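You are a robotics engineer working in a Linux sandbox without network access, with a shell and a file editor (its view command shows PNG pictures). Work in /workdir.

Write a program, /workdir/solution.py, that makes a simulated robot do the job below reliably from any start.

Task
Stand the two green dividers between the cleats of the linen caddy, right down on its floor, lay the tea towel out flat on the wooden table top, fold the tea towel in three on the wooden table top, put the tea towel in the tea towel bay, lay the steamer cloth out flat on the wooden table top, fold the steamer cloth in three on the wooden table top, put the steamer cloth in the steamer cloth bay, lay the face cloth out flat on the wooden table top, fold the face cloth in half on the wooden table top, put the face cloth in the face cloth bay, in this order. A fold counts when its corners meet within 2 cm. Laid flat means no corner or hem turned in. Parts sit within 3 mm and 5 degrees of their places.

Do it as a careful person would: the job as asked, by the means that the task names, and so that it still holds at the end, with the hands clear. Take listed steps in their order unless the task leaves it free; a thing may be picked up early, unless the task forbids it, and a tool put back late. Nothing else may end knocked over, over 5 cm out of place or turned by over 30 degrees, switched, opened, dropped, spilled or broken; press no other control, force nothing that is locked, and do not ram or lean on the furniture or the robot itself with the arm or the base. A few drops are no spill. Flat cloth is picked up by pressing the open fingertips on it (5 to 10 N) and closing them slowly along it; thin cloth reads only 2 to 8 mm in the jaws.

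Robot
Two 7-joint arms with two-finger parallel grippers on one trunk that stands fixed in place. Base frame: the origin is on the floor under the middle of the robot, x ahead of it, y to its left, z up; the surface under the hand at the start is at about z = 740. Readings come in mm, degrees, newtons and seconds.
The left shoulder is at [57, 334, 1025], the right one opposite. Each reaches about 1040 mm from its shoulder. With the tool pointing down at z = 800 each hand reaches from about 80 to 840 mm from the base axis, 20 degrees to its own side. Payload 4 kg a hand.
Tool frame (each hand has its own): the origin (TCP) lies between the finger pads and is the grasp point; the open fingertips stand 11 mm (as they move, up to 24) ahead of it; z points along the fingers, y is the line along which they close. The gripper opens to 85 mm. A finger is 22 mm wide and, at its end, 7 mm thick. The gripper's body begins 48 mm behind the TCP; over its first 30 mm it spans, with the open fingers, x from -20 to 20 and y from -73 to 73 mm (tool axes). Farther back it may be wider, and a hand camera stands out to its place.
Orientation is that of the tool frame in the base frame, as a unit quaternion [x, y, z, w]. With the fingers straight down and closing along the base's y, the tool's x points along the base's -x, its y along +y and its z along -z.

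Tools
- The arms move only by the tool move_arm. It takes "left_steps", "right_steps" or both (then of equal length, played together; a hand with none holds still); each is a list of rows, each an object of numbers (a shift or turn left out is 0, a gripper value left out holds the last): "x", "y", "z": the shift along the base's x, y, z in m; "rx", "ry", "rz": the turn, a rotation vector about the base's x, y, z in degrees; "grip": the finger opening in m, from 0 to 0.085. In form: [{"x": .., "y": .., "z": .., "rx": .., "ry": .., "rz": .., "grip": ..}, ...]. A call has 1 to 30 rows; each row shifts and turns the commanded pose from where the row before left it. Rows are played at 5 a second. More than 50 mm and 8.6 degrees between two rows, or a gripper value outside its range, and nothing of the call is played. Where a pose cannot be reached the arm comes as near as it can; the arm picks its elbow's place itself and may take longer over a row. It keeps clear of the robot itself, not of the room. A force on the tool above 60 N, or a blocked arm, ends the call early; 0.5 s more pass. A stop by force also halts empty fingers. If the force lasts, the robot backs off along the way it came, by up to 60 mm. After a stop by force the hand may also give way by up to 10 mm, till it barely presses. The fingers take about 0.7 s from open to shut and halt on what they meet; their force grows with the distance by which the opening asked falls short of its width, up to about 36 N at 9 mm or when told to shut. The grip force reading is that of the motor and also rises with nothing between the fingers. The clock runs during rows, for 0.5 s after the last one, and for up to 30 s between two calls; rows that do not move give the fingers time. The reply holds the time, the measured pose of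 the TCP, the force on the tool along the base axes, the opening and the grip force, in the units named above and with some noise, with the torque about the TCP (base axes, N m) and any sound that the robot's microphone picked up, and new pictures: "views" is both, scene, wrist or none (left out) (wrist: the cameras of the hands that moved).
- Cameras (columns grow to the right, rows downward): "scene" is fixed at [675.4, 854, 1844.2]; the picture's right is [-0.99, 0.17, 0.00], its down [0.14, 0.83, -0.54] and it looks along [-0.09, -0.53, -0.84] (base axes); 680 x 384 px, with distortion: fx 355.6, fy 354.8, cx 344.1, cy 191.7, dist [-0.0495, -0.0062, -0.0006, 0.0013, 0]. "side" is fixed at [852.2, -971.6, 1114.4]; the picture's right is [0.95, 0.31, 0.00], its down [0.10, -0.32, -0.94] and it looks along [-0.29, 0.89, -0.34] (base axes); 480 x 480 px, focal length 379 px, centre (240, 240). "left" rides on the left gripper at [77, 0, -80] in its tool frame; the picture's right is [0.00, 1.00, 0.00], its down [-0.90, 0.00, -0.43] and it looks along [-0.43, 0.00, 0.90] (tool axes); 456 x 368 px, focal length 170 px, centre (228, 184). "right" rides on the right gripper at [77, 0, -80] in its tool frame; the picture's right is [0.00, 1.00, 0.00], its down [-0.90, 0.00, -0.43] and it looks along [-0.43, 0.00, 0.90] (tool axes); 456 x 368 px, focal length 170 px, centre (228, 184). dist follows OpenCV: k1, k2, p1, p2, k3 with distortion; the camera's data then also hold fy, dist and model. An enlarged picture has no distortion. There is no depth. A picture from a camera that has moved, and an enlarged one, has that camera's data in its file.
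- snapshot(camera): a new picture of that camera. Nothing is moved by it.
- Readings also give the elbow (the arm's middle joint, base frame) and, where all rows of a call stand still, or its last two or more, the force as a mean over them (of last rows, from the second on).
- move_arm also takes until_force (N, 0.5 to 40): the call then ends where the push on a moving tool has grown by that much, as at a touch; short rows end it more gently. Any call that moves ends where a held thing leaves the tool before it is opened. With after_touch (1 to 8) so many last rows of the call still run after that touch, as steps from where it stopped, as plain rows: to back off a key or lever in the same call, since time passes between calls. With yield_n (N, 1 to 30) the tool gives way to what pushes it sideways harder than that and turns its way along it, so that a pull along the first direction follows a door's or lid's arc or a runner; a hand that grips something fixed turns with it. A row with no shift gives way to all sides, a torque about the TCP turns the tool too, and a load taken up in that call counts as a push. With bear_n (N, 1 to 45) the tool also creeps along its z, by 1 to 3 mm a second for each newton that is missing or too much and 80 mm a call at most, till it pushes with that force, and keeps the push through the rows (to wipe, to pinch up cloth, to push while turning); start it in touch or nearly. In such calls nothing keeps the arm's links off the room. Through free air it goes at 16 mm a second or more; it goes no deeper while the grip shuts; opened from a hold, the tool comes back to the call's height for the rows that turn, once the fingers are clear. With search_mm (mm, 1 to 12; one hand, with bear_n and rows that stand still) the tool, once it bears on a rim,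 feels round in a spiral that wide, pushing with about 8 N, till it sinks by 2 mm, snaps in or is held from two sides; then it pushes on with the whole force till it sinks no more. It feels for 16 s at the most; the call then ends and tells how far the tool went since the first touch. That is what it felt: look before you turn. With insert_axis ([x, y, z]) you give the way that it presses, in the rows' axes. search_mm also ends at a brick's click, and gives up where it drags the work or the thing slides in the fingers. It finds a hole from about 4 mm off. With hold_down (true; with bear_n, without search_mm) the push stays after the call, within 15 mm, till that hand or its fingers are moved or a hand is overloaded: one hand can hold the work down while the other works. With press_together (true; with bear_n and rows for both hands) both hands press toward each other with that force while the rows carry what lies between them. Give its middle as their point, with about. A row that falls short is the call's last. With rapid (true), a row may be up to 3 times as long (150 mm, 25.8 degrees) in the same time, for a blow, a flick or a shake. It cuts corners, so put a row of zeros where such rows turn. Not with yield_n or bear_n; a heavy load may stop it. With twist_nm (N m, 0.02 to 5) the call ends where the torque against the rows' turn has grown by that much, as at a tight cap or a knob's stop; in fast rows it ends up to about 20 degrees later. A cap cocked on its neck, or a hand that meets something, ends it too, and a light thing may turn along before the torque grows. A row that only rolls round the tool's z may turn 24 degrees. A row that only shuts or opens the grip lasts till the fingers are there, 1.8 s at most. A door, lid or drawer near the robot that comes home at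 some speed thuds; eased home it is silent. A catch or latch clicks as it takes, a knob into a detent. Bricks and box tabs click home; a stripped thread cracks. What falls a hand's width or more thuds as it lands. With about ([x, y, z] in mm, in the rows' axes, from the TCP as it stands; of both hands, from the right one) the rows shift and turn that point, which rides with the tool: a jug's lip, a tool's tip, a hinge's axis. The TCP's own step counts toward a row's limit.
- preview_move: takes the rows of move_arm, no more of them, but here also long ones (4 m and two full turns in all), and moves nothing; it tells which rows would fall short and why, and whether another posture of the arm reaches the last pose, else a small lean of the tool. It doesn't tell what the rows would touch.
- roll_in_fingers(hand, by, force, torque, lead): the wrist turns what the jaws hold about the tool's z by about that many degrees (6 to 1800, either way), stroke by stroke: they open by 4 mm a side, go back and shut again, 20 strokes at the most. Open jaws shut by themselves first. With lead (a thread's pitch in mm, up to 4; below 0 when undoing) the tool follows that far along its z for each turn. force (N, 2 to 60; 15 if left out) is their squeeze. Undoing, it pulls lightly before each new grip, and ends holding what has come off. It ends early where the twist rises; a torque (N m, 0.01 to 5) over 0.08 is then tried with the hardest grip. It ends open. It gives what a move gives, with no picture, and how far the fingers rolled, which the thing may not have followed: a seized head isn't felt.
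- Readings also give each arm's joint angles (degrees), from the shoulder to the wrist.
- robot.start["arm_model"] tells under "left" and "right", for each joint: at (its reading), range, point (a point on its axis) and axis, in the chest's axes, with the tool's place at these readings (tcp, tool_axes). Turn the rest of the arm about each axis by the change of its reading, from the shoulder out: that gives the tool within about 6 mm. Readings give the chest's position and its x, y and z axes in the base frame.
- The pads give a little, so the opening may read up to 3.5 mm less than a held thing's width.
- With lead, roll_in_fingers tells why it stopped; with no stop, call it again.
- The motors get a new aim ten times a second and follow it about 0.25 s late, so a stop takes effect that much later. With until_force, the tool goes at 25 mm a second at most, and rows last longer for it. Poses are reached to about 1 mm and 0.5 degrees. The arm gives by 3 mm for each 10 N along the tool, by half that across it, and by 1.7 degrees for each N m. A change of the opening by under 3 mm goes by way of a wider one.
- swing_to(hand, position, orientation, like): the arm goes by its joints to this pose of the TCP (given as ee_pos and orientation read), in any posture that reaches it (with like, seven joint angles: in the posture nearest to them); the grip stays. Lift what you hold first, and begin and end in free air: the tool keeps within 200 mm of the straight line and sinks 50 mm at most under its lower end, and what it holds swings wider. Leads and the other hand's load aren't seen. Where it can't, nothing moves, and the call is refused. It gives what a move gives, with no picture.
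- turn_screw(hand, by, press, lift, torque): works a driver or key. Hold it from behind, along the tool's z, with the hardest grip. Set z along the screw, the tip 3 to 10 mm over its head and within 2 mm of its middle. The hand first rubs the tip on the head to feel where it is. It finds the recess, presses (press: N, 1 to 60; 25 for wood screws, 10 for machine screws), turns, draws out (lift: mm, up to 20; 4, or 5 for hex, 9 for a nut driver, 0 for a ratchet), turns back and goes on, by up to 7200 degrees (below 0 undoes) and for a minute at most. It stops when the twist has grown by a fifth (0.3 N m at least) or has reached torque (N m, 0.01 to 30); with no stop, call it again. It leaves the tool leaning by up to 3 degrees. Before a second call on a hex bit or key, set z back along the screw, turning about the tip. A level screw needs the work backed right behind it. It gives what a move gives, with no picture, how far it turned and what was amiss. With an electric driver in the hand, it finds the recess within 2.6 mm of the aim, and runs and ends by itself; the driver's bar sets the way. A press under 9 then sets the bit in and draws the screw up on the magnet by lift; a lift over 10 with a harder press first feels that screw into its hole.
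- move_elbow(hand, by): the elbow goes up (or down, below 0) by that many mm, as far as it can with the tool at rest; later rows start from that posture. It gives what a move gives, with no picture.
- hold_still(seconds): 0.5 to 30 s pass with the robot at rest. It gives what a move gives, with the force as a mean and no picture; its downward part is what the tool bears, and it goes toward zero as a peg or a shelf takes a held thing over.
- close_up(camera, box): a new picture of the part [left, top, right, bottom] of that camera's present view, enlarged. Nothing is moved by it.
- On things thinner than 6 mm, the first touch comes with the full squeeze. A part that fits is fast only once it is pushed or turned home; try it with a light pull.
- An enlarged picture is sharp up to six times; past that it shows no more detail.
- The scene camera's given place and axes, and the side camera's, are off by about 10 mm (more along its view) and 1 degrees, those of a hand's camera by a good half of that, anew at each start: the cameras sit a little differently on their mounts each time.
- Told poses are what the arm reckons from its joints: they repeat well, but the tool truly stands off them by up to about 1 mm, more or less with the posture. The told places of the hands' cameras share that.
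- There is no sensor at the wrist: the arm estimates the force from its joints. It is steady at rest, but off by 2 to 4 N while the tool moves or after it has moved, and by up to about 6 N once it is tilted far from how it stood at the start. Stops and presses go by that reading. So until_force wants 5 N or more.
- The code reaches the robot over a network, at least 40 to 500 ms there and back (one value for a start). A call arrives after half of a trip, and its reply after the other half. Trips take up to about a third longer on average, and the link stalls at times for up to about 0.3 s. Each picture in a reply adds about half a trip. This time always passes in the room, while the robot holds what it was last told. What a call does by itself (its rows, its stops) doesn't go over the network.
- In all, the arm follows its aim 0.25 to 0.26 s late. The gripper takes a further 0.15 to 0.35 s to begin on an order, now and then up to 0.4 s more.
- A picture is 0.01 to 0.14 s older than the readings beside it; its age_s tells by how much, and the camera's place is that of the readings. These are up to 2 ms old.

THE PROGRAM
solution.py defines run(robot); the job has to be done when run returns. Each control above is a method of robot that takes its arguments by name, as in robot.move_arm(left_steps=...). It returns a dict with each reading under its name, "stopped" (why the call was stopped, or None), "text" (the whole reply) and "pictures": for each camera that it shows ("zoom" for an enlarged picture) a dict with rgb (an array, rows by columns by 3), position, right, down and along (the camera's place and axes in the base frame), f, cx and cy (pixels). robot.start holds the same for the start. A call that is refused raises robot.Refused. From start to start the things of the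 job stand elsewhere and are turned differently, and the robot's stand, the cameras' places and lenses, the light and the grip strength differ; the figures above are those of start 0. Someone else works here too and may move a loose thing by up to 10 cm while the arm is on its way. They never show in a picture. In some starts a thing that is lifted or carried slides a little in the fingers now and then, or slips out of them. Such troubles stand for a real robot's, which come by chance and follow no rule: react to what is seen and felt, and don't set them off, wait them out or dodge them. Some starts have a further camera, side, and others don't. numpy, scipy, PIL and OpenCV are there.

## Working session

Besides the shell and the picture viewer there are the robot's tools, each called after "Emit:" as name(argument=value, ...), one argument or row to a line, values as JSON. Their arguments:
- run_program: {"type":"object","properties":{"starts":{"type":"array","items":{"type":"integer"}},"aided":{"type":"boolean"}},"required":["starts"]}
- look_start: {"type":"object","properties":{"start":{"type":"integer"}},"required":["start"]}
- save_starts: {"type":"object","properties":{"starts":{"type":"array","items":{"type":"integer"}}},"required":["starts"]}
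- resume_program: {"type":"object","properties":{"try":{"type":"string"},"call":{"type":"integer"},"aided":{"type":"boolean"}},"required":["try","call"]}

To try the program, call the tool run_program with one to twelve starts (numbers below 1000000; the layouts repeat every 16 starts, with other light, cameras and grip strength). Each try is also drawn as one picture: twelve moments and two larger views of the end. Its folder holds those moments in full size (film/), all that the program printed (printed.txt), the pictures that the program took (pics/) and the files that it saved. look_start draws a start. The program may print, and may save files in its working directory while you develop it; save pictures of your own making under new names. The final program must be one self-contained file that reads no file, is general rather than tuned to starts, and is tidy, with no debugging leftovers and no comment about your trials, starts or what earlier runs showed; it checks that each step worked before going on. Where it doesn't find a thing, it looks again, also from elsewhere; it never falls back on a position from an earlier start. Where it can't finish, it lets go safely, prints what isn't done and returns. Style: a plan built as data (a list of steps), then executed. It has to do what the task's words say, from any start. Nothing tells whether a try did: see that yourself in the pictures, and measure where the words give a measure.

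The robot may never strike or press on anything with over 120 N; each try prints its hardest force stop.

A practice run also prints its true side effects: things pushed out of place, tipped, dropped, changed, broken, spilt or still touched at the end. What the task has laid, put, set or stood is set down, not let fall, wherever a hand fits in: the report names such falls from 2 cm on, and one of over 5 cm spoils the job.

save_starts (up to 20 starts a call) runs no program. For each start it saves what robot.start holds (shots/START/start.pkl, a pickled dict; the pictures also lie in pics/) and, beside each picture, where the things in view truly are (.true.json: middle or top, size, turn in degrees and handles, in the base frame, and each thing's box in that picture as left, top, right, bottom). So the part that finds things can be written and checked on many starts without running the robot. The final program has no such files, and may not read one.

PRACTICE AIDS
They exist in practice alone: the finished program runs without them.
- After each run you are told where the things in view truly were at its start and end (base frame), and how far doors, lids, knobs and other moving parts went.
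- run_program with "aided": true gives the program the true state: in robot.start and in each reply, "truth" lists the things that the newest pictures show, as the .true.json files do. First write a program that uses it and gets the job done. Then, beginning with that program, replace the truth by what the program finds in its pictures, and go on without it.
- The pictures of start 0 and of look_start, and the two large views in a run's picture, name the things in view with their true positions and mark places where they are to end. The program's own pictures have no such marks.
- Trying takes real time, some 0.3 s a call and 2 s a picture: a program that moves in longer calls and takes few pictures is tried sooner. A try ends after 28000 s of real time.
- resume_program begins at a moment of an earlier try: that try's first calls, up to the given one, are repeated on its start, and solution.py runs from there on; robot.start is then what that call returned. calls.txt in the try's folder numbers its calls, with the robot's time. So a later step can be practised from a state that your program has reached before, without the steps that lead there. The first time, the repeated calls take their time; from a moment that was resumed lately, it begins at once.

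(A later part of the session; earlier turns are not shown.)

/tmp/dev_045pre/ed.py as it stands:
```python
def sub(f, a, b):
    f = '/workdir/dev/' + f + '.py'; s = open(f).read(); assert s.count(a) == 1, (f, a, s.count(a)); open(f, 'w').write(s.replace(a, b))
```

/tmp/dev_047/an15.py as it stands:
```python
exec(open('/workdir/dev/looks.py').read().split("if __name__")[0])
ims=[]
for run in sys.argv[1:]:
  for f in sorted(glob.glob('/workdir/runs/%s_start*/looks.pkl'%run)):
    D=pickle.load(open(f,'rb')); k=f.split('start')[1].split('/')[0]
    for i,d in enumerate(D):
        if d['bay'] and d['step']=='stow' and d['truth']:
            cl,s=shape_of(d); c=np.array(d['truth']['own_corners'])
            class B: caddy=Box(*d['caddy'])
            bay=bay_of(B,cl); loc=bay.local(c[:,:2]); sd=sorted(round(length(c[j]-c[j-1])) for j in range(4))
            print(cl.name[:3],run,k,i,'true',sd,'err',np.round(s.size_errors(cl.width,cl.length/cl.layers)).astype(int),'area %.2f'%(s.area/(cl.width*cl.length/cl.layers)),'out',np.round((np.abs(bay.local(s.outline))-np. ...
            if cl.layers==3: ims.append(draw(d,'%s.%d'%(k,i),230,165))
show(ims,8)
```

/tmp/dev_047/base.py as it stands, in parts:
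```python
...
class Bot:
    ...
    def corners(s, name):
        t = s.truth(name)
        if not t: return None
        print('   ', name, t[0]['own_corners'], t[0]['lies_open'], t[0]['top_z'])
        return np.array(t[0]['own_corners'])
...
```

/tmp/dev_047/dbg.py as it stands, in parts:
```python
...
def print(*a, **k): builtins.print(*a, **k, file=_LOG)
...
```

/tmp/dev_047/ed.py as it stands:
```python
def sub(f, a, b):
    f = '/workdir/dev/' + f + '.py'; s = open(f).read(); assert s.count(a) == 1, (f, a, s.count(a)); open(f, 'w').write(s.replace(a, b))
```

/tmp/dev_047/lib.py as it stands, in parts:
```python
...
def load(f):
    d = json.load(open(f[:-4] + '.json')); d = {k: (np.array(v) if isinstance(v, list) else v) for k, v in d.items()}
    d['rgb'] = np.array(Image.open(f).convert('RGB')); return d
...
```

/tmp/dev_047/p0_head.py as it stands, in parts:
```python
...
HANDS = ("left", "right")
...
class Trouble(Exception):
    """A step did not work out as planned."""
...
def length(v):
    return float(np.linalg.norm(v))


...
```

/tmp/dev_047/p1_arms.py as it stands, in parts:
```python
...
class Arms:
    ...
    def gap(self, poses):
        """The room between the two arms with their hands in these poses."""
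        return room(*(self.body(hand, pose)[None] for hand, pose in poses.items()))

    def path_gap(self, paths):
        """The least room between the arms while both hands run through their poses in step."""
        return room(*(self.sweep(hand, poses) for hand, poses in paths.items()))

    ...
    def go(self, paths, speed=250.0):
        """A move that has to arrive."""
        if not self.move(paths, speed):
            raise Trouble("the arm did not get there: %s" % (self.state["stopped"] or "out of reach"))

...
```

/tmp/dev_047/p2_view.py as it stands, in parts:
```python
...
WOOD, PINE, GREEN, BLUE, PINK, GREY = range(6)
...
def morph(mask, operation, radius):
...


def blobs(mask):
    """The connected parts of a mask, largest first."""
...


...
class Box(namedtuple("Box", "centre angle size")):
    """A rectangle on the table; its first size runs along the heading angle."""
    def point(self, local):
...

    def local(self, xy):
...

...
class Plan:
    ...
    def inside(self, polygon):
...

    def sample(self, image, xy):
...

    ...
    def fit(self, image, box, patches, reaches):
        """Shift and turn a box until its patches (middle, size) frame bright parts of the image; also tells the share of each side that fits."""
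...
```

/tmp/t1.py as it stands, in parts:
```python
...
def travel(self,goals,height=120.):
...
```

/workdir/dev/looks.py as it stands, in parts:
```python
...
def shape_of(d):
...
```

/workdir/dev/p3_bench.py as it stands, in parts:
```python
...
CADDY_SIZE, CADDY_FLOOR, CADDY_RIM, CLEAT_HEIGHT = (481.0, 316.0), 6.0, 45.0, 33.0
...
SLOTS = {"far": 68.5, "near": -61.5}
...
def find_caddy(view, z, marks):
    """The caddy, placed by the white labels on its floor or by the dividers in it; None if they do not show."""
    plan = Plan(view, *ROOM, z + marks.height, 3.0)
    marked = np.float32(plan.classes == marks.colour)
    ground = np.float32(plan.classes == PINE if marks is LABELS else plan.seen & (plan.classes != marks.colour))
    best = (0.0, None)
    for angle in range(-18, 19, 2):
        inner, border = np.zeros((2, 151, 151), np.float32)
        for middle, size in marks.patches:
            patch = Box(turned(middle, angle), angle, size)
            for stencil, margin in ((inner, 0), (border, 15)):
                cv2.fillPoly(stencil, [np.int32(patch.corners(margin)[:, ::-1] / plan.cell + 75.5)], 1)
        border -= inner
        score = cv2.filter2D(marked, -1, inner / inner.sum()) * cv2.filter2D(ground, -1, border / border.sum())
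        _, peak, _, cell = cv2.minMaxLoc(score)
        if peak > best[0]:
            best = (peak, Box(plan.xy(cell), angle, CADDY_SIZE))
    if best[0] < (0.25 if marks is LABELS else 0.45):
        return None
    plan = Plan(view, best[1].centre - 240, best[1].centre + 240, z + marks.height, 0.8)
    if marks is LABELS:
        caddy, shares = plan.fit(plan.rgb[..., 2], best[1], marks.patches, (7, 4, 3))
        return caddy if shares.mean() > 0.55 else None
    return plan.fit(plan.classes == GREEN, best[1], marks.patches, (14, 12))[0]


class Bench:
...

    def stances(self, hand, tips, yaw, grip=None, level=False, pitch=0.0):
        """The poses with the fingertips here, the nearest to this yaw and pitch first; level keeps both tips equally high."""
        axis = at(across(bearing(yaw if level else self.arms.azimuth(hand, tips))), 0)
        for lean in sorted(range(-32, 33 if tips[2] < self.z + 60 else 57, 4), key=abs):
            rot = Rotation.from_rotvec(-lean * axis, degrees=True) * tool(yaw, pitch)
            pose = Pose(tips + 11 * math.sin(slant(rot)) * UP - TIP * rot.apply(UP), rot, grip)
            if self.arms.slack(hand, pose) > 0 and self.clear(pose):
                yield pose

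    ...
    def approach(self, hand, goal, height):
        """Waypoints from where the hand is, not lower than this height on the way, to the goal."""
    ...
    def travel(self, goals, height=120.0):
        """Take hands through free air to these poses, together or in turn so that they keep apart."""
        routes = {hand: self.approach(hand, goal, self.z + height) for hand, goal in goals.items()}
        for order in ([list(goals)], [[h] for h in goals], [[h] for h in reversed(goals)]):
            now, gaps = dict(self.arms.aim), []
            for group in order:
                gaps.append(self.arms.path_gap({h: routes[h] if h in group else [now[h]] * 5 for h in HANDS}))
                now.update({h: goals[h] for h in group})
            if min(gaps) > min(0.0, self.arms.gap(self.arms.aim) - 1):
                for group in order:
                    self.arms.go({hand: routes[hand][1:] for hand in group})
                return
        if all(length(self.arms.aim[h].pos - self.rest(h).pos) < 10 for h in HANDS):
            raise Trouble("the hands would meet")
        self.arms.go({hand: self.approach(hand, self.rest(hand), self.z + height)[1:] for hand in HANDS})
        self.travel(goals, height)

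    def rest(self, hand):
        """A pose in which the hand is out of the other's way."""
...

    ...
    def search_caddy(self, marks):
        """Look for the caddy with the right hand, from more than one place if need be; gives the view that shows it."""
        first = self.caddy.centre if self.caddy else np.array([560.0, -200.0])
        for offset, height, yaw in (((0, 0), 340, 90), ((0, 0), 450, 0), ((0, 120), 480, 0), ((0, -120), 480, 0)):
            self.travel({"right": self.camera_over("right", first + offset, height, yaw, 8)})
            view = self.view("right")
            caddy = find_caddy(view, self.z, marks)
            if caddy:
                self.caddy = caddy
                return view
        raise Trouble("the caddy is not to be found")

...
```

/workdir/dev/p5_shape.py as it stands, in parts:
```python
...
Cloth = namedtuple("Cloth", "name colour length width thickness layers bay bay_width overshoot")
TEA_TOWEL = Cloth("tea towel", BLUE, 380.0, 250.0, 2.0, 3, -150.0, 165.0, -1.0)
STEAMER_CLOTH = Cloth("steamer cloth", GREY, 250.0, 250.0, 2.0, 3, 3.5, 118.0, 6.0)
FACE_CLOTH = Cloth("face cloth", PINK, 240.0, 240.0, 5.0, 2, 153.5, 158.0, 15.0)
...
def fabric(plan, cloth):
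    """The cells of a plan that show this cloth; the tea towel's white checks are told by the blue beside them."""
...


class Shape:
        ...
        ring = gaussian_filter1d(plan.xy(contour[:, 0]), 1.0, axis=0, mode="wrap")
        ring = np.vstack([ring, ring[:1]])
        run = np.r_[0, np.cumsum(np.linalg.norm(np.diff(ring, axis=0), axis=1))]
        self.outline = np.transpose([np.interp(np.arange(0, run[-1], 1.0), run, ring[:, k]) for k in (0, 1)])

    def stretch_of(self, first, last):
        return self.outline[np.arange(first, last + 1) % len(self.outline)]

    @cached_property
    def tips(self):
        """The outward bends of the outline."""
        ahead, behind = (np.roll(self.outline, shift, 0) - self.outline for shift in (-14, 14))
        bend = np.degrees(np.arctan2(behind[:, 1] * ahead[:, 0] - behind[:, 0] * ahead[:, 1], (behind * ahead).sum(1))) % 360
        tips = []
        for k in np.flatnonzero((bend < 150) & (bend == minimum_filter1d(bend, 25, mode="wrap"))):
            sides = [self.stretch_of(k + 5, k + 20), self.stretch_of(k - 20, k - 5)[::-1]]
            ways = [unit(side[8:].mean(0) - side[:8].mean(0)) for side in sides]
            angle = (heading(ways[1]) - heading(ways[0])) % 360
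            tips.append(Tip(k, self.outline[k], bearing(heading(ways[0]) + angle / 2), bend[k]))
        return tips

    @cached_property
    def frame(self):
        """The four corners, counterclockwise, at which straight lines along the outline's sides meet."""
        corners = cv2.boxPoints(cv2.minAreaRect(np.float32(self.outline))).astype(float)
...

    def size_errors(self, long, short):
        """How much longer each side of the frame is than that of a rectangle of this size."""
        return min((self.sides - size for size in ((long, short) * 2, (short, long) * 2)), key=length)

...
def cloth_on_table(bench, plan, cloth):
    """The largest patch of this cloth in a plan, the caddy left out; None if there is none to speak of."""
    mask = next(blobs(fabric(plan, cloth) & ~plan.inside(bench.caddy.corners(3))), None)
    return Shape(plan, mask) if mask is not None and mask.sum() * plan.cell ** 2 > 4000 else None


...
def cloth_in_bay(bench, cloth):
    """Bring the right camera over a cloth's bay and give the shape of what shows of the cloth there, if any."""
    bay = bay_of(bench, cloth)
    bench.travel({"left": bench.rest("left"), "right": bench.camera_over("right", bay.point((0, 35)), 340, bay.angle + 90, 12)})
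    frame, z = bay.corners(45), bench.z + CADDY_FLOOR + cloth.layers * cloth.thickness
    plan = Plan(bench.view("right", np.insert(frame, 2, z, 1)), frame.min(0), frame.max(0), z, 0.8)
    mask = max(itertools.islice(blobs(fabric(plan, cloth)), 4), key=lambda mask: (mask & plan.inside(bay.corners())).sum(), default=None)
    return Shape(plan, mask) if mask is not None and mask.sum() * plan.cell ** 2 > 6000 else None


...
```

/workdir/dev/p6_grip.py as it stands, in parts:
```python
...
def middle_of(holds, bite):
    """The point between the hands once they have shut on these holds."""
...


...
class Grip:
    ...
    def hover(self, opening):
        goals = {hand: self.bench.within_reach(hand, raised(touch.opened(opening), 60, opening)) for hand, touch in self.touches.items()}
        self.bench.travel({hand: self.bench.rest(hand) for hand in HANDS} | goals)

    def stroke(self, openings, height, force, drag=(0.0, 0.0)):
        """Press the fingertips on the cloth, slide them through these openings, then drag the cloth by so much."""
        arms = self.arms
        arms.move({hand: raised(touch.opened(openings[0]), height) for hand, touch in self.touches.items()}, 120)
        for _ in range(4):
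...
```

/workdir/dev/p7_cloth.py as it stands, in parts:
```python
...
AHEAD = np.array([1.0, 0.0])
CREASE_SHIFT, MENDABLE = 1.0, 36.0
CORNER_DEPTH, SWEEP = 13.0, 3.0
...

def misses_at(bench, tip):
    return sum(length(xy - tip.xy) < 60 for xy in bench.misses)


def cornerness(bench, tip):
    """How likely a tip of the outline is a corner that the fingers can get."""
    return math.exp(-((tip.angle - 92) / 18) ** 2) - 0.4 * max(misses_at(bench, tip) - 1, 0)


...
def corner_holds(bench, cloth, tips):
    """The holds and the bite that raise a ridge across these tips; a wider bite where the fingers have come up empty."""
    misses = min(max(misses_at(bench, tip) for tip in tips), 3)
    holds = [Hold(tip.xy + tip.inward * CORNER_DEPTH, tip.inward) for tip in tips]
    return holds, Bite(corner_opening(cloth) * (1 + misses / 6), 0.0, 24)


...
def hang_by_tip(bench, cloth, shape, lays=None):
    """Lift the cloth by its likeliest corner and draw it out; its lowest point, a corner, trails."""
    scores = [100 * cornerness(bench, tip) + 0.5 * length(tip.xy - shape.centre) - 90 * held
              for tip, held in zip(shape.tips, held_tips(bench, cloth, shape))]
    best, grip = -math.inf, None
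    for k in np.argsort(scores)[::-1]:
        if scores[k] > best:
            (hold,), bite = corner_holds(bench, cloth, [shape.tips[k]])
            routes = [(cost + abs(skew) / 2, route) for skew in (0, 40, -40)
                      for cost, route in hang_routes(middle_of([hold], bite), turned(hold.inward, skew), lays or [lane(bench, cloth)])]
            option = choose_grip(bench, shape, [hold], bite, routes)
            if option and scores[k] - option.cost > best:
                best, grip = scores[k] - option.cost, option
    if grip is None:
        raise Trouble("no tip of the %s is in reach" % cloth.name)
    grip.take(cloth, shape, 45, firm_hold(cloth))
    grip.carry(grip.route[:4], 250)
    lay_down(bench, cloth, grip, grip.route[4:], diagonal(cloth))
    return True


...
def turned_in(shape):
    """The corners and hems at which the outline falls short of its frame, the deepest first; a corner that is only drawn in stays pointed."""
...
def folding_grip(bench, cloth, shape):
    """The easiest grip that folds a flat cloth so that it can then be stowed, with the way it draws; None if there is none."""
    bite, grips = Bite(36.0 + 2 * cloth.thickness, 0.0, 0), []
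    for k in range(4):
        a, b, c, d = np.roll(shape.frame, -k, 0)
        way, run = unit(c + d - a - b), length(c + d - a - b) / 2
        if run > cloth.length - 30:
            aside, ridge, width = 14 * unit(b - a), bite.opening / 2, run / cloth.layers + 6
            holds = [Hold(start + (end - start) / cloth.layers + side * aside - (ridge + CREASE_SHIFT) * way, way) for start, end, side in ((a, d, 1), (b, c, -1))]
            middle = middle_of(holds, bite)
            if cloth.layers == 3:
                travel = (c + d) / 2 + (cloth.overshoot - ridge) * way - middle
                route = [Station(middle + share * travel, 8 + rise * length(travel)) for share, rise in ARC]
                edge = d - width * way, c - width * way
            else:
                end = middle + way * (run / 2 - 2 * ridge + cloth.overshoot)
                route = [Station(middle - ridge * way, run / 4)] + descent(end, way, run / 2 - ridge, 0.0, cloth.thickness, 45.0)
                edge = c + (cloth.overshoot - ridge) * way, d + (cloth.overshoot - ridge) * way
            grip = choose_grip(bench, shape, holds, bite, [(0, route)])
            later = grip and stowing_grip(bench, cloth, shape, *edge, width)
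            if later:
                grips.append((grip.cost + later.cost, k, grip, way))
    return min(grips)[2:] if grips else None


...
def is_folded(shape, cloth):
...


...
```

View /tmp/m.png

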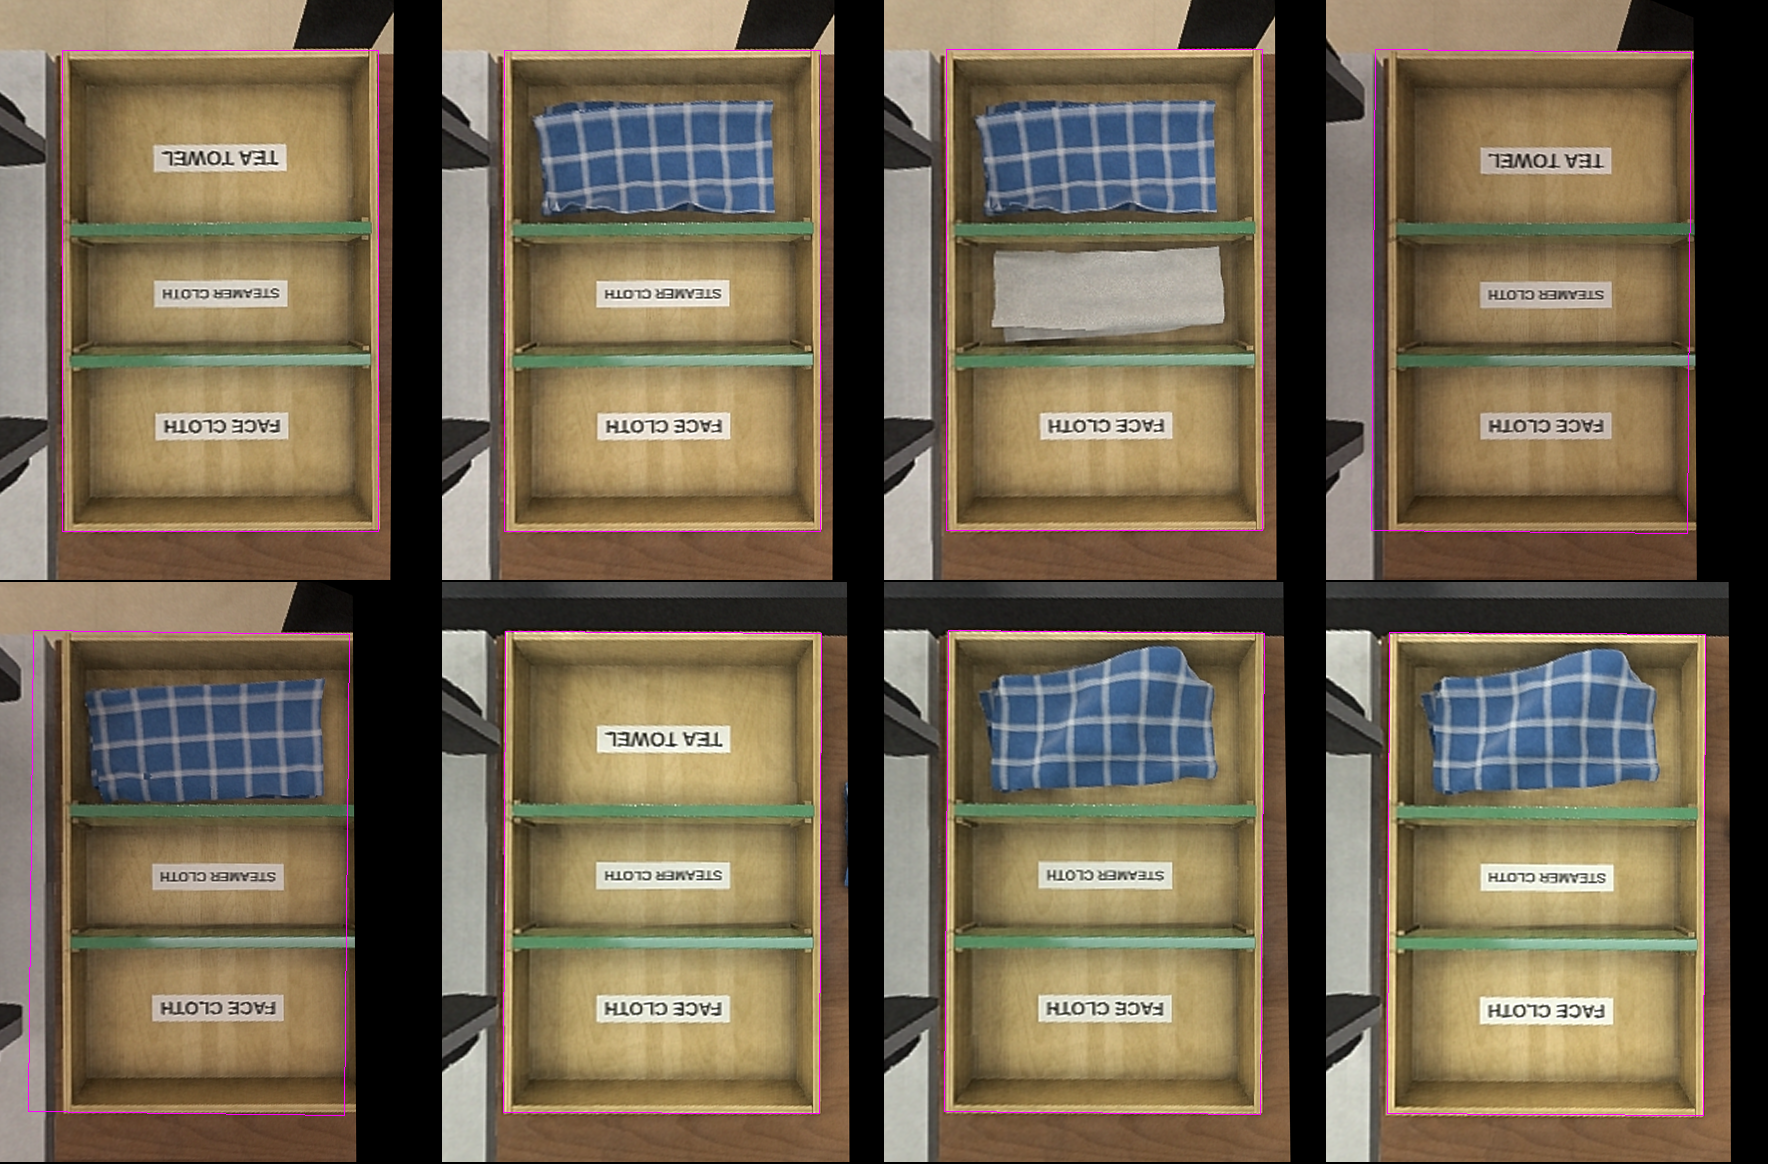

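```bash
cd /workdir; cp -r dev /tmp/dev_048; python3 - <<'EOF'
exec(open('/workdir/dev/ed.py').read())
# caddy wholly in view
sub('p3_bench','''    return plan.fit(plan.classes == GREEN, best[1], marks.patches, (14, 12))[0]
''','''    caddy, _ = plan.fit(plan.classes == GREEN, best[1], marks.patches, (14, 12))
    ends = caddy.point([[(along, side * CADDY_SIZE[1] / 2) for along in SLOTS.values() for side in (-1, 1)]])
    return caddy if plan.sample(plan.seen, ends).min() > 0.5 else None
''')
sub('p3_bench','(((0, 0), 340, 90), ((0, 0), 450, 0)','(((0, 35), 340, 90), ((0, 0), 450, 0)')
# travel
sub('p3_bench','''        for order in ([list(goals)], [[h] for h in goals], [[h] for h in reversed(goals)]):
            now, gaps = dict(self.arms.aim), []
            for group in order:
                gaps.append(self.arms.path_gap({h: routes[h] if h in group else [now[h]] * 5 for h in HANDS}))
                now.update({h: goals[h] for h in group})
            if min(gaps) > min(0.0, self.arms.gap(self.arms.aim) - 1):
                for group in order:
                    self.arms.go({hand: routes[hand][1:] for hand in group})
                return
        if all(length(self.arms.aim[h].pos - self.rest(h).pos) < 10 for h in HANDS):
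            raise Trouble("the hands would meet")
        self.arms.go({hand: self.approach(hand, self.rest(hand), self.z + height)[1:] for hand in HANDS})
        self.travel(goals, height)
''','''        resting = all(length(self.arms.aim[h].pos - self.rest(h).pos) < 10 for h in HANDS)
        orders = ([list(goals)], [[h] for h in goals], [[h] for h in reversed(goals)])
        for least, order in itertools.product([min(0.0, self.arms.gap(self.arms.aim) - 1)] + resting * [-12.0], orders):
            now, gaps = dict(self.arms.aim), []
            for group in order:
                gaps.append(self.arms.path_gap({h: routes[h] if h in group else [now[h]] * 5 for h in HANDS}))
                now.update({h: goals[h] for h in group})
            if min(gaps) > least:
                for group in order:
                    self.arms.go({hand: routes[hand][1:] for hand in group})
                return
        if resting:
            raise Trouble("the hands would meet")
        self.arms.go({hand: self.approach(hand, self.rest(hand), self.z + height)[1:] for hand in HANDS})
        self.travel(goals, height)
''')
sub('p3_bench','''    def stances(self, hand''','''    def misses_near(self, xy, reach):
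        return sum(length(miss - xy) < reach for miss in self.misses)

    def stances(self, hand''')
sub('p7_cloth','''def misses_at(bench, tip):
    return sum(length(xy - tip.xy) < 60 for xy in bench.misses)


''','')
sub('p7_cloth','max(misses_at(bench, tip) - 1, 0)','max(bench.misses_near(tip.xy, 60) - 1, 0)')
sub('p7_cloth','max(misses_at(bench, tip) for tip in tips)','max(bench.misses_near(tip.xy, 60) for tip in tips)')
sub('p6_grip','''    middle = middle_of(holds, bite)
    routes = routes or''','''    if any(bench.misses_near(hold.xy, 15) > 3 for hold in holds):
        return None
    middle = middle_of(holds, bite)
    routes = routes or''')
sub('p6_grip','''        self.bench.travel({hand: self.bench.rest(hand) for hand in HANDS} | goals)
''','''        try:
            self.bench.travel({hand: self.bench.rest(hand) for hand in HANDS} | goals)
        except Trouble:
            self.bench.misses += 2 * [finger.hold.xy for finger in self.fingers.values()]
            raise
''')
sub('p7_cloth','''    if grip is None:
        raise Trouble("no tip of''','''    if grip is None:
        bench.misses = []
        raise Trouble("no tip of''')
# caddy's side of the table
sub('p5_shape','''    """The largest patch of this cloth in a plan, the caddy left out; None if there is none to speak of."""
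    mask = next(blobs(fabric(plan, cloth) & ~plan.inside(bench.caddy.corners(3))), None)
''','''    """The largest patch of this cloth in a plan, to the left of the caddy; None if there is none to speak of."""
    caddy_side = Box(bench.caddy.point((0, -300)), bench.caddy.angle, (1400, CADDY_SIZE[1] + 606))
    mask = next(blobs(fabric(plan, cloth) & ~plan.inside(caddy_side.corners())), None)
''')
sub('p5_shape','165.0, -1.0)','165.0, 2.0)')
sub('p5_shape','118.0, 6.0)','118.0, 10.0)')
sub('p7_cloth','CREASE_SHIFT, MENDABLE = 1.0, 36.0','CREASE_SHIFT, MENDABLE = 2.0, 36.0')
EOF
cat dev/looks.py; cat dev/an17.py; python3 dev/an15.py 048 | cut -c1-200
```

```text
exec(open('/workdir/dev/lib.py').read())
def shape_of(d):
    cl=[c for c in CLOTHS if c.name==d['name']][0]
    class B: caddy=Box(*d['caddy'])
    p=Plan(View(d['pic'],d['mount']), d['low'], d['high']-0.4, d['z']+cl.thickness, 0.8)
    if d.get('bay'): return cl, Shape(p, max(itertools.islice(blobs(fabric(p, cl)), 4), key=lambda m: (m & p.inside(bay_of(B,cl).corners())).sum()))
    return cl, cloth_on_table(B, p, cl)
def draw(d, tag, size=270, half=240):
    cl,s=shape_of(d); m=(s.outline.min(0)+s.outline.max(0))/2; cell=2*half/size
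    v=View(d['pic'],d['mount']); p=Plan(v,m-half,m+half,d['z']+cl.thickness,cell/2)
    im=cv2.resize(p.rgb[::-1,::-1],(size,size),interpolation=cv2.INTER_AREA).copy()
    P=lambda xy: tuple(np.int32(np.round((m+half-np.asarray(xy)[:2])[::-1]/cell)).tolist())
    if d['truth']:
        for q in d['truth']['own_corners']: cv2.circle(im,P(q),4,(255,0,0))
    for acts,op,res in d['acts']:
        for (h,xy,inw),r in zip(acts,res):
            col=(0,255,0) if r>0.5 else (255,255,0)
            cv2.line(im,P(xy),P(xy-inw*max(op,5)),col,1); cv2.circle(im,P(xy),2,col,-1); cv2.putText(im,'%s%.1f'%(h[0],r),P(xy+(6,-6)),0,0.35,col)
    cv2.putText(im,'%s a%.2f o%.2f f%d'%(tag,s.area/cl.length/cl.width,d['truth']['lies_open'] if d['truth'] else 0,(turned_in(s) or [[0]])[0][0]),(2,10),0,0.38,(255,255,255))
    cv2.putText(im,'%d,%d'%tuple(m),(2,size-4),0,0.35,(255,255,255))
    return im
if __name__=='__main__':
    ims=[]; size=int(os.environ.get('S',250)); half=int(os.environ.get('H',240))
    for a in sys.argv[2:]:
        r,*rest=a.split(':'); D=pickle.load(open('/workdir/runs/%s_start%s/looks.pkl'%tuple(r.split('/')),'rb'))
        ks=range(len(D)) if not rest else [k for part in rest[0].split(',') for k in (range(int(part.split('-')[0]),min(len(D),int(part.split('-')[-1])+1)))]
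        ims+=[draw(D[k],'%s.%d'%(r.split('/')[1],k),size,half) for k in ks]
    show(ims,int(sys.argv[1]))
exec(open('/workdir/dev/looks.py').read().split("if __name__")[0])
import re
rows=[]
for run in sys.argv[1:]:
  for f in sorted(glob.glob('/workdir/runs/%s_start*/looks.pkl'%run)):
    D=pickle.load(open(f,'rb')); k=f.split('start')[1].split('/')[0]
    for i,d in enumerate(D[:-1]):
        if d['step']=='fold' and d['acts'] and D[i+1]['step']=='fold' and min(d['acts'][-1][2])>0.5:
            cl,s0=shape_of(d); _,s=shape_of(D[i+1]); c0=np.array(d['truth']['own_corners'])[:,:2]; c=np.array(D[i+1]['truth']['own_corners'])[:,:2]
            way=d['acts'][-1][0][0][2]; top=np.argsort(c0@way)[:2]; out=[]
            for (h,xy,_),o in zip(d['acts'][-1][0],d['acts'][-1][2]):
                a=min(top,key=lambda j:length(c0[j]-xy)); b=min([j for j in range(4) if j not in top],key=lambda j:abs((c0[j]-c0[a])@across(way)))
                mid=(c[a]+c[b])/2; mid=mid+12*unit((s.centre-mid)@across(way)*across(way)); near=s.outline[np.abs((s.outline-mid)@across(way))<3]@way
                if len(near)<2: near=V(0,0)
                out.append('o%.1f run %3d d0 %3d lat %+3d | bottom moved %+3d | back %+3d front %+3d W %3d'%(o,(c0[b]-c0[a])@way,(c[b]-c[a])@way,(c[b]-c[a])@across(way),(c[b]-c0[b])@way,c[a]@way-near.min(),near.max()-c[b]@way,np.ptp(near)))
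            rows.append('%s %s %s.%-2d hd %4d '%(cl.name[:3],run,k,i,heading(way))+' || '.join(out)+' err %s'%np.round(s.size_errors(cl.width,cl.length/cl.layers)).astype(int))
print('\n'.join(sorted(rows)))
tea 116 10 [115, 235, 109, 252] -> [121, 232, 117, 254] err [ 7  0 -2 10] a1.03 out [ -9 -12] top 29 ok [8.3, 7.2] [3.2 4.3] [(3.2 36) (4.3 36)] turn -2
ste 116 19 [252, 61, 246, 81] -> [249, 79, 249, 103] err [17  8  4 -1] a1.14 out [ -6 -17] top 21 ok [2.9, 2.9] [2.9 2.5] [(2.9 36) (2.5 36)] turn 4
fac 116 28 [4, 248, 10, 248] -> [1, 247, 4, 249] err [ 2 10  5  8] a1.03 out [ -7 -23] top 15 ok [7.9, 7.6] [6.1 5.0] [(6.1 27) (5.0 22)] turn -1
tea 117 14 [118, 255, 111, 248] -> [135, 254, 124, 246] err [ 5  5 13  7] a1.10 out [-11 -12] top 22 ok [7.2, 8.4] [3.6 7.5] [(3.6 21) (3.3 21)] turn 3
ste 117 22 [82, 246, 74, 253] -> [81, 241, 78, 255] err [ 3 12  0 -2] a1.04 out [ -6 -16] top 18 ok [6.9, 8.7] [3.9 8.7] [(3.9 22) (8.1 15)] turn 0
fac 117 30 [247, 9, 248, 5] -> [247, 7, 248, 12] err [ 2 12  1  8] a1.07 out [ -4 -18] top 17 ok [12.0, 8.4] [11.7 6.3] [(11.7 21) (6.3 8)] turn 1
tea 118 10 [115, 239, 112, 252] -> [135, 245, 129, 255] err [11  1 14 16] a1.12 out [ -5 -16] top 18 ok [8.0, 6.0] [2.8 4.0] [(2.8 30) (4.0 21)] turn 0
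ste 118 19 [244, 86, 249, 86] -> [227, 103, 253, 98] err [20 17 15  1] a1.25 out [  9 -14] top 24 ok [5.2, 2.8] [2.4 2.4] [(2.4 30) (2.4 29)] turn 0
fac 118 28 [247, 10, 248, 19] -> [243, 16, 250, 36] err [ 4 20  4  1] a1.07 out [  2 -15] top 19 ok [8.4, 8.4] [4.8 7.6] [(4.8 30) (7.6 25)] turn -1
tea 119 10 [114, 249, 125, 246] -> [117, 246, 121, 257] err [-5  5 -3 11] a1.01 out [-7 -6] top 19 ok [7.2, 7.7] [4.8 5.3] [(4.8 38) (4.8 37)] turn -92
ste 119 18 [253, 88, 247, 86] -> [254, 107, 237, 89] err [12  9 40  2] a1.34 out [  8 -10] top 20 NO [1.9, 2.9] [1.9 2.9] [(1.9 38) (2.9 38)] turn 4
ste 119 43 [246, 81, 247, 85] -> [245, 98, 250, 78] err [  24   83 2783 2964] a1.34 out [21 15] top 17 NO [7.2, 4.8] [6.7 1.9] [(4.1 38) (1.9 38)] turn -1
ste 119 61 [252, 74, 211, 67] -> [253, 79, 207, 99] err [20 49 29 39] a1.27 out [21 14] top 24 NO [8.4, 8.9] [8.4 8.4] [(6.5 30) (7.9 38)] turn 3
tea 120 16 [123, 243, 113, 245] -> [133, 249, 122, 242] err [ 1  9 -3  9] a1.04 out [ -8 -12] top 21 ok [6.7, 7.1] [5.2 4.8] [(5.2 28) (4.8 28)] turn 1
ste 120 45 [249, 77, 233, 89] -> [234, 83, 219, 107] err [24  4  2 -7] a1.14 out [ -2 -23] top 22 NO [8.0, 2.7] [4.0 2.7] [(4.0 28) (2.7 28)] turn 1
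tea 121 22 [113, 229, 118, 254] -> [122, 231, 115, 247] err [-2  6 -1  5] a1.02 out [ -3 -12] top 24 ok [4.8, 3.2] [4.8 3.2] [(4.8 28) (3.2 29)] turn 11
ste 121 31 [246, 84, 247, 95] -> [227, 115, 250, 105] err [31  3 50  8] a1.48 out [ 14 -18] top 23 NO [2.8, 8.0] [2.8 2.4] [(2.8 29) (2.4 29)] turn 0
ste 121 46 [79, 238, 82, 248] -> [96, 246, 93, 233] err [25 -5 34 10] a1.27 out [ 14 -12] top 19 NO [6.0, 7.2] [2.4 2.8] [(2.4 29) (2.8 29)] turn -3
ste 121 56 [65, 244, 71, 247] -> [69, 239, 59, 256] err [-4  6  5  4] a1.04 out [ 14 -16] top 25 NO [8.0, 2.8] [8.0 2.8] [(8.0 21) (2.8 29)] turn 2
tea 122 13 [135, 253, 121, 245] -> [147, 240, 140, 251] err [22  2 21  7] a1.20 out [  1 -12] top 17 NO [3.6, 8.4] [3.1 3.1] [(3.1 25) (3.1 25)] turn 1
tea 122 28 [122, 253, 136, 253] -> [187, 128, 279, 250] err [58 39 86  1] a1.34 out [46 45] top 57 NO [8.7, 2.5] [2.5 2.5] [(2.5 26) (2.5 24)] turn -4
tea 123 22 [113, 252, 139, 250] -> [109, 205, 130, 246] err [-2 -7  9  6] a1.01 out [ 1 -8] top 45 ok [8.0, 6.8] [4.4 2.4] [(4.4 35) (2.4 36)] turn -1
ste 123 29 [104, 254, 101, 245] -> [103, 257, 107, 244] err [31 45 54 39] a1.50 out [22 12] top 16 NO [6.4, 8.8] [2.4 2.8] [(2.4 27) (2.8 35)] turn -3
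ste 123 44 [80, 253, 80, 248] -> [91, 253, 81, 243] err [ 5  1 16 13] a1.16 out [ -4 -17] top 17 ok [7.2, 8.0] [6.0 2.4] [(3.6 36) (2.4 30)] turn -5
tea 124 9 [114, 246, 116, 249] -> [115, 238, 140, 253] err [-10   3  12   9] a1.04 out [ -9 -11] top 24 ok [7.6, 3.6] [5.2 3.6] [(5.2 30) (3.6 29)] turn 1
ste 124 19 [253, 95, 242, 79] -> [249, 94, 252, 82] err [ 4  3 12  8] a1.13 out [ -8 -17] top 17 ok [6.4, 4.4] [3.2 4.4] [(3.2 29) (4.4 30)] turn -1
fac 124 27 [249, 12, 249, 7] -> [246, 7, 245, 5] err [4 8 2 8] a1.05 out [-12 -21] top 25 ok [7.6, 6.0] [4.8 5.2] [(4.8 30) (5.2 22)] turn 0
tea 125 8 [123, 251, 117, 241] -> [138, 254, 122, 243] err [-8  4 19  7] a1.07 out [ -9 -13] top 24 ok [7.7, 3.3] [6.4 3.3] [(5.9 22) (3.3 28)] turn 2
ste 125 35 [86, 242, 86, 241] -> [109, 225, 106, 245] err [23 12 17 -1] a1.27 out [  6 -15] top 20 NO [5.3, 4.8] [2.4 2.4] [(2.4 29) (2.4 29)] turn 1
tea 126 7 [128, 250, 125, 251] -> [147, 258, 131, 247] err [ 7 11 21  8] a1.16 out [  0 -15] top 24 ok [5.2, 6.4] [3.2 2.9] [(3.2 26) (2.9 26)] turn -1
ste 126 17 [246, 80, 242, 85] -> [238, 80, 249, 83] err [7 5 4 3] a1.08 out [  2 -17] top 23 ok [6.8, 5.2] [3.2 3.2] [(3.2 26) (3.2 26)] turn 1
fac 126 25 [12, 245, 11, 247] -> [8, 247, 14, 246] err [-2 12  4 12] a1.01 out [ -3 -14] top 20 ok [10.4, 7.2] [10.8 5.6] [(10.8 25) (5.6 25)] turn 3
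tea 127 8 [119, 251, 120, 243] -> [141, 227, 168, 243] err [29 26 78 -9] a1.25 out [45 12] top 60 NO [10.5, 10.9] [10.5 10.5] [(10.1 22) (10.1 24)] turn -3
```

```bash
cd /workdir; python3 - <<'EOF'
exec(open('/workdir/dev/ed.py').read())
sub('p5_shape','''    def size_errors(self''','''    @cached_property
    def spans(self):
        """The width of an oblong outline at each of its ends, and its length along each of its long edges."""
        _, size, angle = cv2.minAreaRect(np.float32(self.outline))
        along, aside = Box(self.centre, angle + 90 * (size[0] < size[1]), size).local(self.outline).T
        widths = [np.ptp(aside[np.abs(along - end) < 15]) for end in (along.min() + 22, along.max() - 22)]
        return np.array(widths), np.array([np.ptp(along[side * aside > 0]) for side in (-1, 1)])

    def size_errors(self''')
sub('p5_shape','''    mask = max(itertools.islice(blobs(fabric(plan, cloth)), 4), key=lambda mask: (mask & plan.inside(bay.corners())).sum(), default=None)
''','''    masks = itertools.islice(blobs(morph(fabric(plan, cloth), cv2.MORPH_OPEN, 7.5 / plan.cell)), 4)
    mask = max(masks, key=lambda mask: (mask & plan.inside(bay.corners())).sum(), default=None)
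''')
s=open('dev/looks.py').read().replace("blobs(fabric(p, cl)), 4)","blobs(morph(fabric(p, cl),cv2.MORPH_OPEN,7.5/0.8)), 4)"); open('dev/looks.py','w').write(s)
EOF
cat > dev/an18.py <<'EOF'
exec(open('/workdir/dev/looks.py').read().split("if __name__")[0])
rows=[]
for run in sys.argv[1:]:
  for f in sorted(glob.glob('/workdir/runs/%s_start*/looks.pkl'%run)):
    D=pickle.load(open(f,'rb')); k=f.split('start')[1].split('/')[0]
    for i,d in enumerate(D):
        if d['truth'] and (d['bay'] and d['step']=='stow' or d['step']=='fold' and i and D[i-1]['step']=='fold' and D[i-1]['acts']):
            cl,s=shape_of(d); c=np.array(d['truth']['own_corners'])
            sd=sorted(round(length((c[j]-c[j-1])[:2])) for j in range(4))
            w,l=s.spans; F=turned_in(s)
            rows.append('%s %s %s.%-2d d %3d %3d L %3d %3d | w %+3d %+3d l %+3d %+3d a%.2f fault %2d top %2d %s'%(cl.name[:3],'bay' if d['bay'] else 'tab',run+'/'+k,i,*sd,*np.sort(w-cl.length/cl.layers),*np.sort(l-cl.width),s.area/(cl.width*cl.length/cl.layers),F[0].depth if F else 0,d['truth']['top_z']-(746 if d['bay'] else 740),'ok' if is_folded(s,cl) else 'NO'))
print('\n'.join(sorted(rows)))
EOF
python3 dev/an18.py 048
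```

```text
fac bay 048/116.28 d   1   4 L 247 249 | w -19  +4 l  +9 +10 a1.03 fault 19 top 15 ok
fac bay 048/117.30 d   7  12 L 247 248 | w  +3  +3 l +12 +15 a1.07 fault  7 top 17 ok
fac bay 048/118.28 d  16  36 L 243 250 | w  -3  +4 l +13 +16 a1.06 fault 14 top 19 ok
fac bay 048/124.27 d   5   7 L 245 246 | w  -2  +2 l  +9 +12 a1.05 fault  0 top 25 ok
fac bay 048/126.25 d   8  14 L 246 247 | w -31  +3 l +13 +17 a1.01 fault 23 top 20 ok
fac tab 048/116.26 d   4  10 L 248 248 | w +10 +11 l +13 +16 a1.15 fault  0 top 21 ok
fac tab 048/117.28 d   5   9 L 247 248 | w  +9  +9 l +11 +12 a1.12 fault  0 top 17 ok
fac tab 048/118.26 d  10  19 L 247 248 | w  +7 +10 l +14 +19 a1.11 fault  0 top 26 ok
fac tab 048/124.25 d   7  12 L 249 249 | w  +5  +8 l +14 +15 a1.12 fault  0 top 31 ok
fac tab 048/126.23 d  11  12 L 245 247 | w  +9 +10 l +13 +15 a1.14 fault  0 top 18 ok
ste bay 048/116.19 d  79 103 L 249 249 | w  +3 +16 l  +4  +7 a1.13 fault  0 top 21 ok
ste bay 048/117.22 d  78  81 L 241 255 | w  +0  +1 l  +4 +10 a1.04 fault  0 top 18 ok
ste bay 048/118.19 d  98 103 L 227 253 | w +18 +21 l +10 +13 a1.24 fault 13 top 24 ok
ste bay 048/119.18 d  89 107 L 237 254 | w  +9 +31 l  +7 +12 a1.31 fault 12 top 20 NO
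ste bay 048/119.43 d  78  98 L 245 250 | w +15 +25 l  +8 +15 a1.29 fault  7 top 17 NO
ste bay 048/119.61 d  79  99 L 207 253 | w  -2 +43 l  +5  +8 a1.22 fault 58 top 24 NO
ste bay 048/120.45 d  83 107 L 219 234 | w  +1 +22 l  +0  +2 a1.13 fault 10 top 22 NO
ste bay 048/121.31 d 105 115 L 227 250 | w +19 +38 l  +5 +12 a1.41 fault 16 top 23 NO
ste bay 048/121.46 d  93  96 L 233 246 | w +14 +15 l  +4  +7 a1.21 fault 13 top 19 ok
ste bay 048/121.56 d  59  69 L 239 256 | w  +3  +4 l  +6  +9 a1.02 fault  0 top 25 ok
ste bay 048/123.29 d 103 107 L 244 257 | w +20 +22 l  +8 +14 a1.45 fault 31 top 16 NO
ste bay 048/123.44 d  81  91 L 243 253 | w  +0 +11 l  +9 +13 a1.15 fault  8 top 17 ok
ste bay 048/124.19 d  82  94 L 249 252 | w  +3 +10 l  +6 +11 a1.13 fault  0 top 17 ok
ste bay 048/125.35 d 106 109 L 225 245 | w +23 +24 l  +6 +14 a1.26 fault 12 top 20 NO
ste bay 048/126.17 d  80  83 L 238 249 | w  +4  +4 l  +5  +7 a1.08 fault  7 top 23 ok
ste tab 048/116.17 d  61  81 L 246 252 | w  -4  +8 l +11 +13 a1.09 fault  0 top 34 ok
ste tab 048/117.20 d  74  82 L 246 253 | w  -2  +7 l +11 +12 a1.09 fault  0 top 20 ok
ste tab 048/118.17 d  86  86 L 244 249 | w  +7  +7 l +11 +13 a1.13 fault  0 top 22 ok
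ste tab 048/119.16 d  86  88 L 247 253 | w  +5  +6 l +12 +13 a1.11 fault  0 top 21 ok
ste tab 048/119.41 d  81  85 L 246 247 | w  +0  +4 l  +8 +13 a1.06 fault  0 top 17 ok
ste tab 048/119.59 d  67  74 L 211 252 | w  +0  +0 l  +7 +10 a1.04 fault  0 top 26 ok
ste tab 048/120.43 d  77  89 L 233 249 | w  +4 +11 l +10 +11 a1.15 fault  7 top 18 ok
ste tab 048/121.29 d  84  95 L 246 247 | w  +4 +11 l +12 +16 a1.12 fault  0 top 23 ok
ste tab 048/121.44 d  79  82 L 238 248 | w  +1  +4 l  +9 +11 a1.08 fault  0 top 20 ok
ste tab 048/121.54 d  65  71 L 244 247 | w  +5  +8 l  +7  +7 a1.08 fault  0 top 24 ok
ste tab 048/123.27 d 101 104 L 245 254 | w +18 +19 l +10 +11 a1.28 fault  0 top 16 ok
ste tab 048/123.42 d  80  80 L 248 253 | w  +4  +6 l +10 +13 a1.09 fault  0 top 20 ok
ste tab 048/124.17 d  79  95 L 242 253 | w  +7 +12 l  +7  +7 a1.11 fault  0 top 15 ok
ste tab 048/125.33 d  86  86 L 241 242 | w  +6  +8 l +12 +13 a1.12 fault  0 top 26 ok
ste tab 048/126.15 d  80  85 L 242 246 | w  +5  +6 l  +9 +10 a1.11 fault  0 top 17 ok
tea bay 048/116.10 d 117 121 L 232 254 | w  -1  +4 l  +7 +10 a1.03 fault 13 top 29 ok
tea bay 048/117.14 d 124 135 L 246 254 | w  +4 +11 l  +7 +11 a1.10 fault  7 top 22 ok
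tea bay 048/118.10 d 129 135 L 245 255 | w +10 +11 l  +9 +14 a1.12 fault 14 top 18 ok
tea bay 048/119.10 d 117 121 L 246 257 | w  -3  +0 l +10 +13 a1.01 fault  0 top 19 ok
tea bay 048/120.16 d 122 133 L 242 249 | w  -1  +4 l +11 +15 a1.04 fault  0 top 21 ok
tea bay 048/121.22 d 115 122 L 231 247 | w  -2  +0 l  +8  +8 a1.02 fault  0 top 24 ok
tea bay 048/122.13 d 140 147 L 240 251 | w +22 +24 l  +6 +12 a1.20 fault  0 top 17 NO
tea bay 048/122.28 d 128 187 L 250 279 | w -50 -17 l +26 +39 a1.34 fault 32 top 57 NO
tea bay 048/123.22 d 109 130 L 205 246 | w  +0  +0 l  +0  +9 a1.01 fault 25 top 45 ok
tea bay 048/124.9  d 115 140 L 238 253 | w  -2 +18 l  +5 +11 a1.04 fault  8 top 24 ok
tea bay 048/125.8  d 122 138 L 243 254 | w  -3 +15 l  +7 +14 a1.07 fault  0 top 24 ok
tea bay 048/126.7  d 131 147 L 247 258 | w  +9 +20 l +11 +14 a1.16 fault  9 top 24 ok
tea bay 048/127.8  d 141 168 L 227 243 | w  +5 +37 l  -3 +15 a1.25 fault 57 top 60 NO
tea tab 048/116.8  d 109 115 L 235 252 | w  -2  +3 l +11 +12 a1.04 fault  9 top 22 ok
tea tab 048/117.12 d 111 118 L 248 255 | w  +4  +4 l +10 +12 a1.10 fault  0 top 24 ok
tea tab 048/118.8  d 112 115 L 239 252 | w  -2  -1 l  +9 +10 a1.01 fault 10 top 25 ok
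tea tab 048/119.8  d 114 125 L 246 249 | w  +1  +3 l +10 +11 a1.03 fault  0 top 21 ok
tea tab 048/120.14 d 113 123 L 243 245 | w  +0  +8 l +13 +15 a1.08 fault  0 top 21 ok
tea tab 048/121.20 d 113 118 L 229 254 | w -11  +0 l +10 +14 a1.04 fault  0 top 20 ok
tea tab 048/122.11 d 121 135 L 245 253 | w  -3 +11 l +11 +15 a1.07 fault  0 top 22 ok
tea tab 048/122.26 d 122 136 L 253 253 | w  +3 +15 l +11 +13 a1.13 fault  0 top 19 ok
tea tab 048/123.20 d 113 139 L 250 252 | w  +1 +12 l +11 +12 a1.08 fault  0 top 17 ok
tea tab 048/124.7  d 114 116 L 246 249 | w  +0  +4 l +11 +11 a1.05 fault  7 top 22 ok
tea tab 048/125.6  d 117 123 L 241 251 | w  -1  +0 l  +8 +13 a1.03 fault  0 top 28 ok
tea tab 048/126.5  d 125 128 L 250 251 | w  +4  +6 l +14 +23 a1.10 fault  0 top 21 ok
tea tab 048/127.6  d 119 120 L 243 251 | w  -2  +0 l +10 +12 a1.04 fault  0 top 26 ok
```

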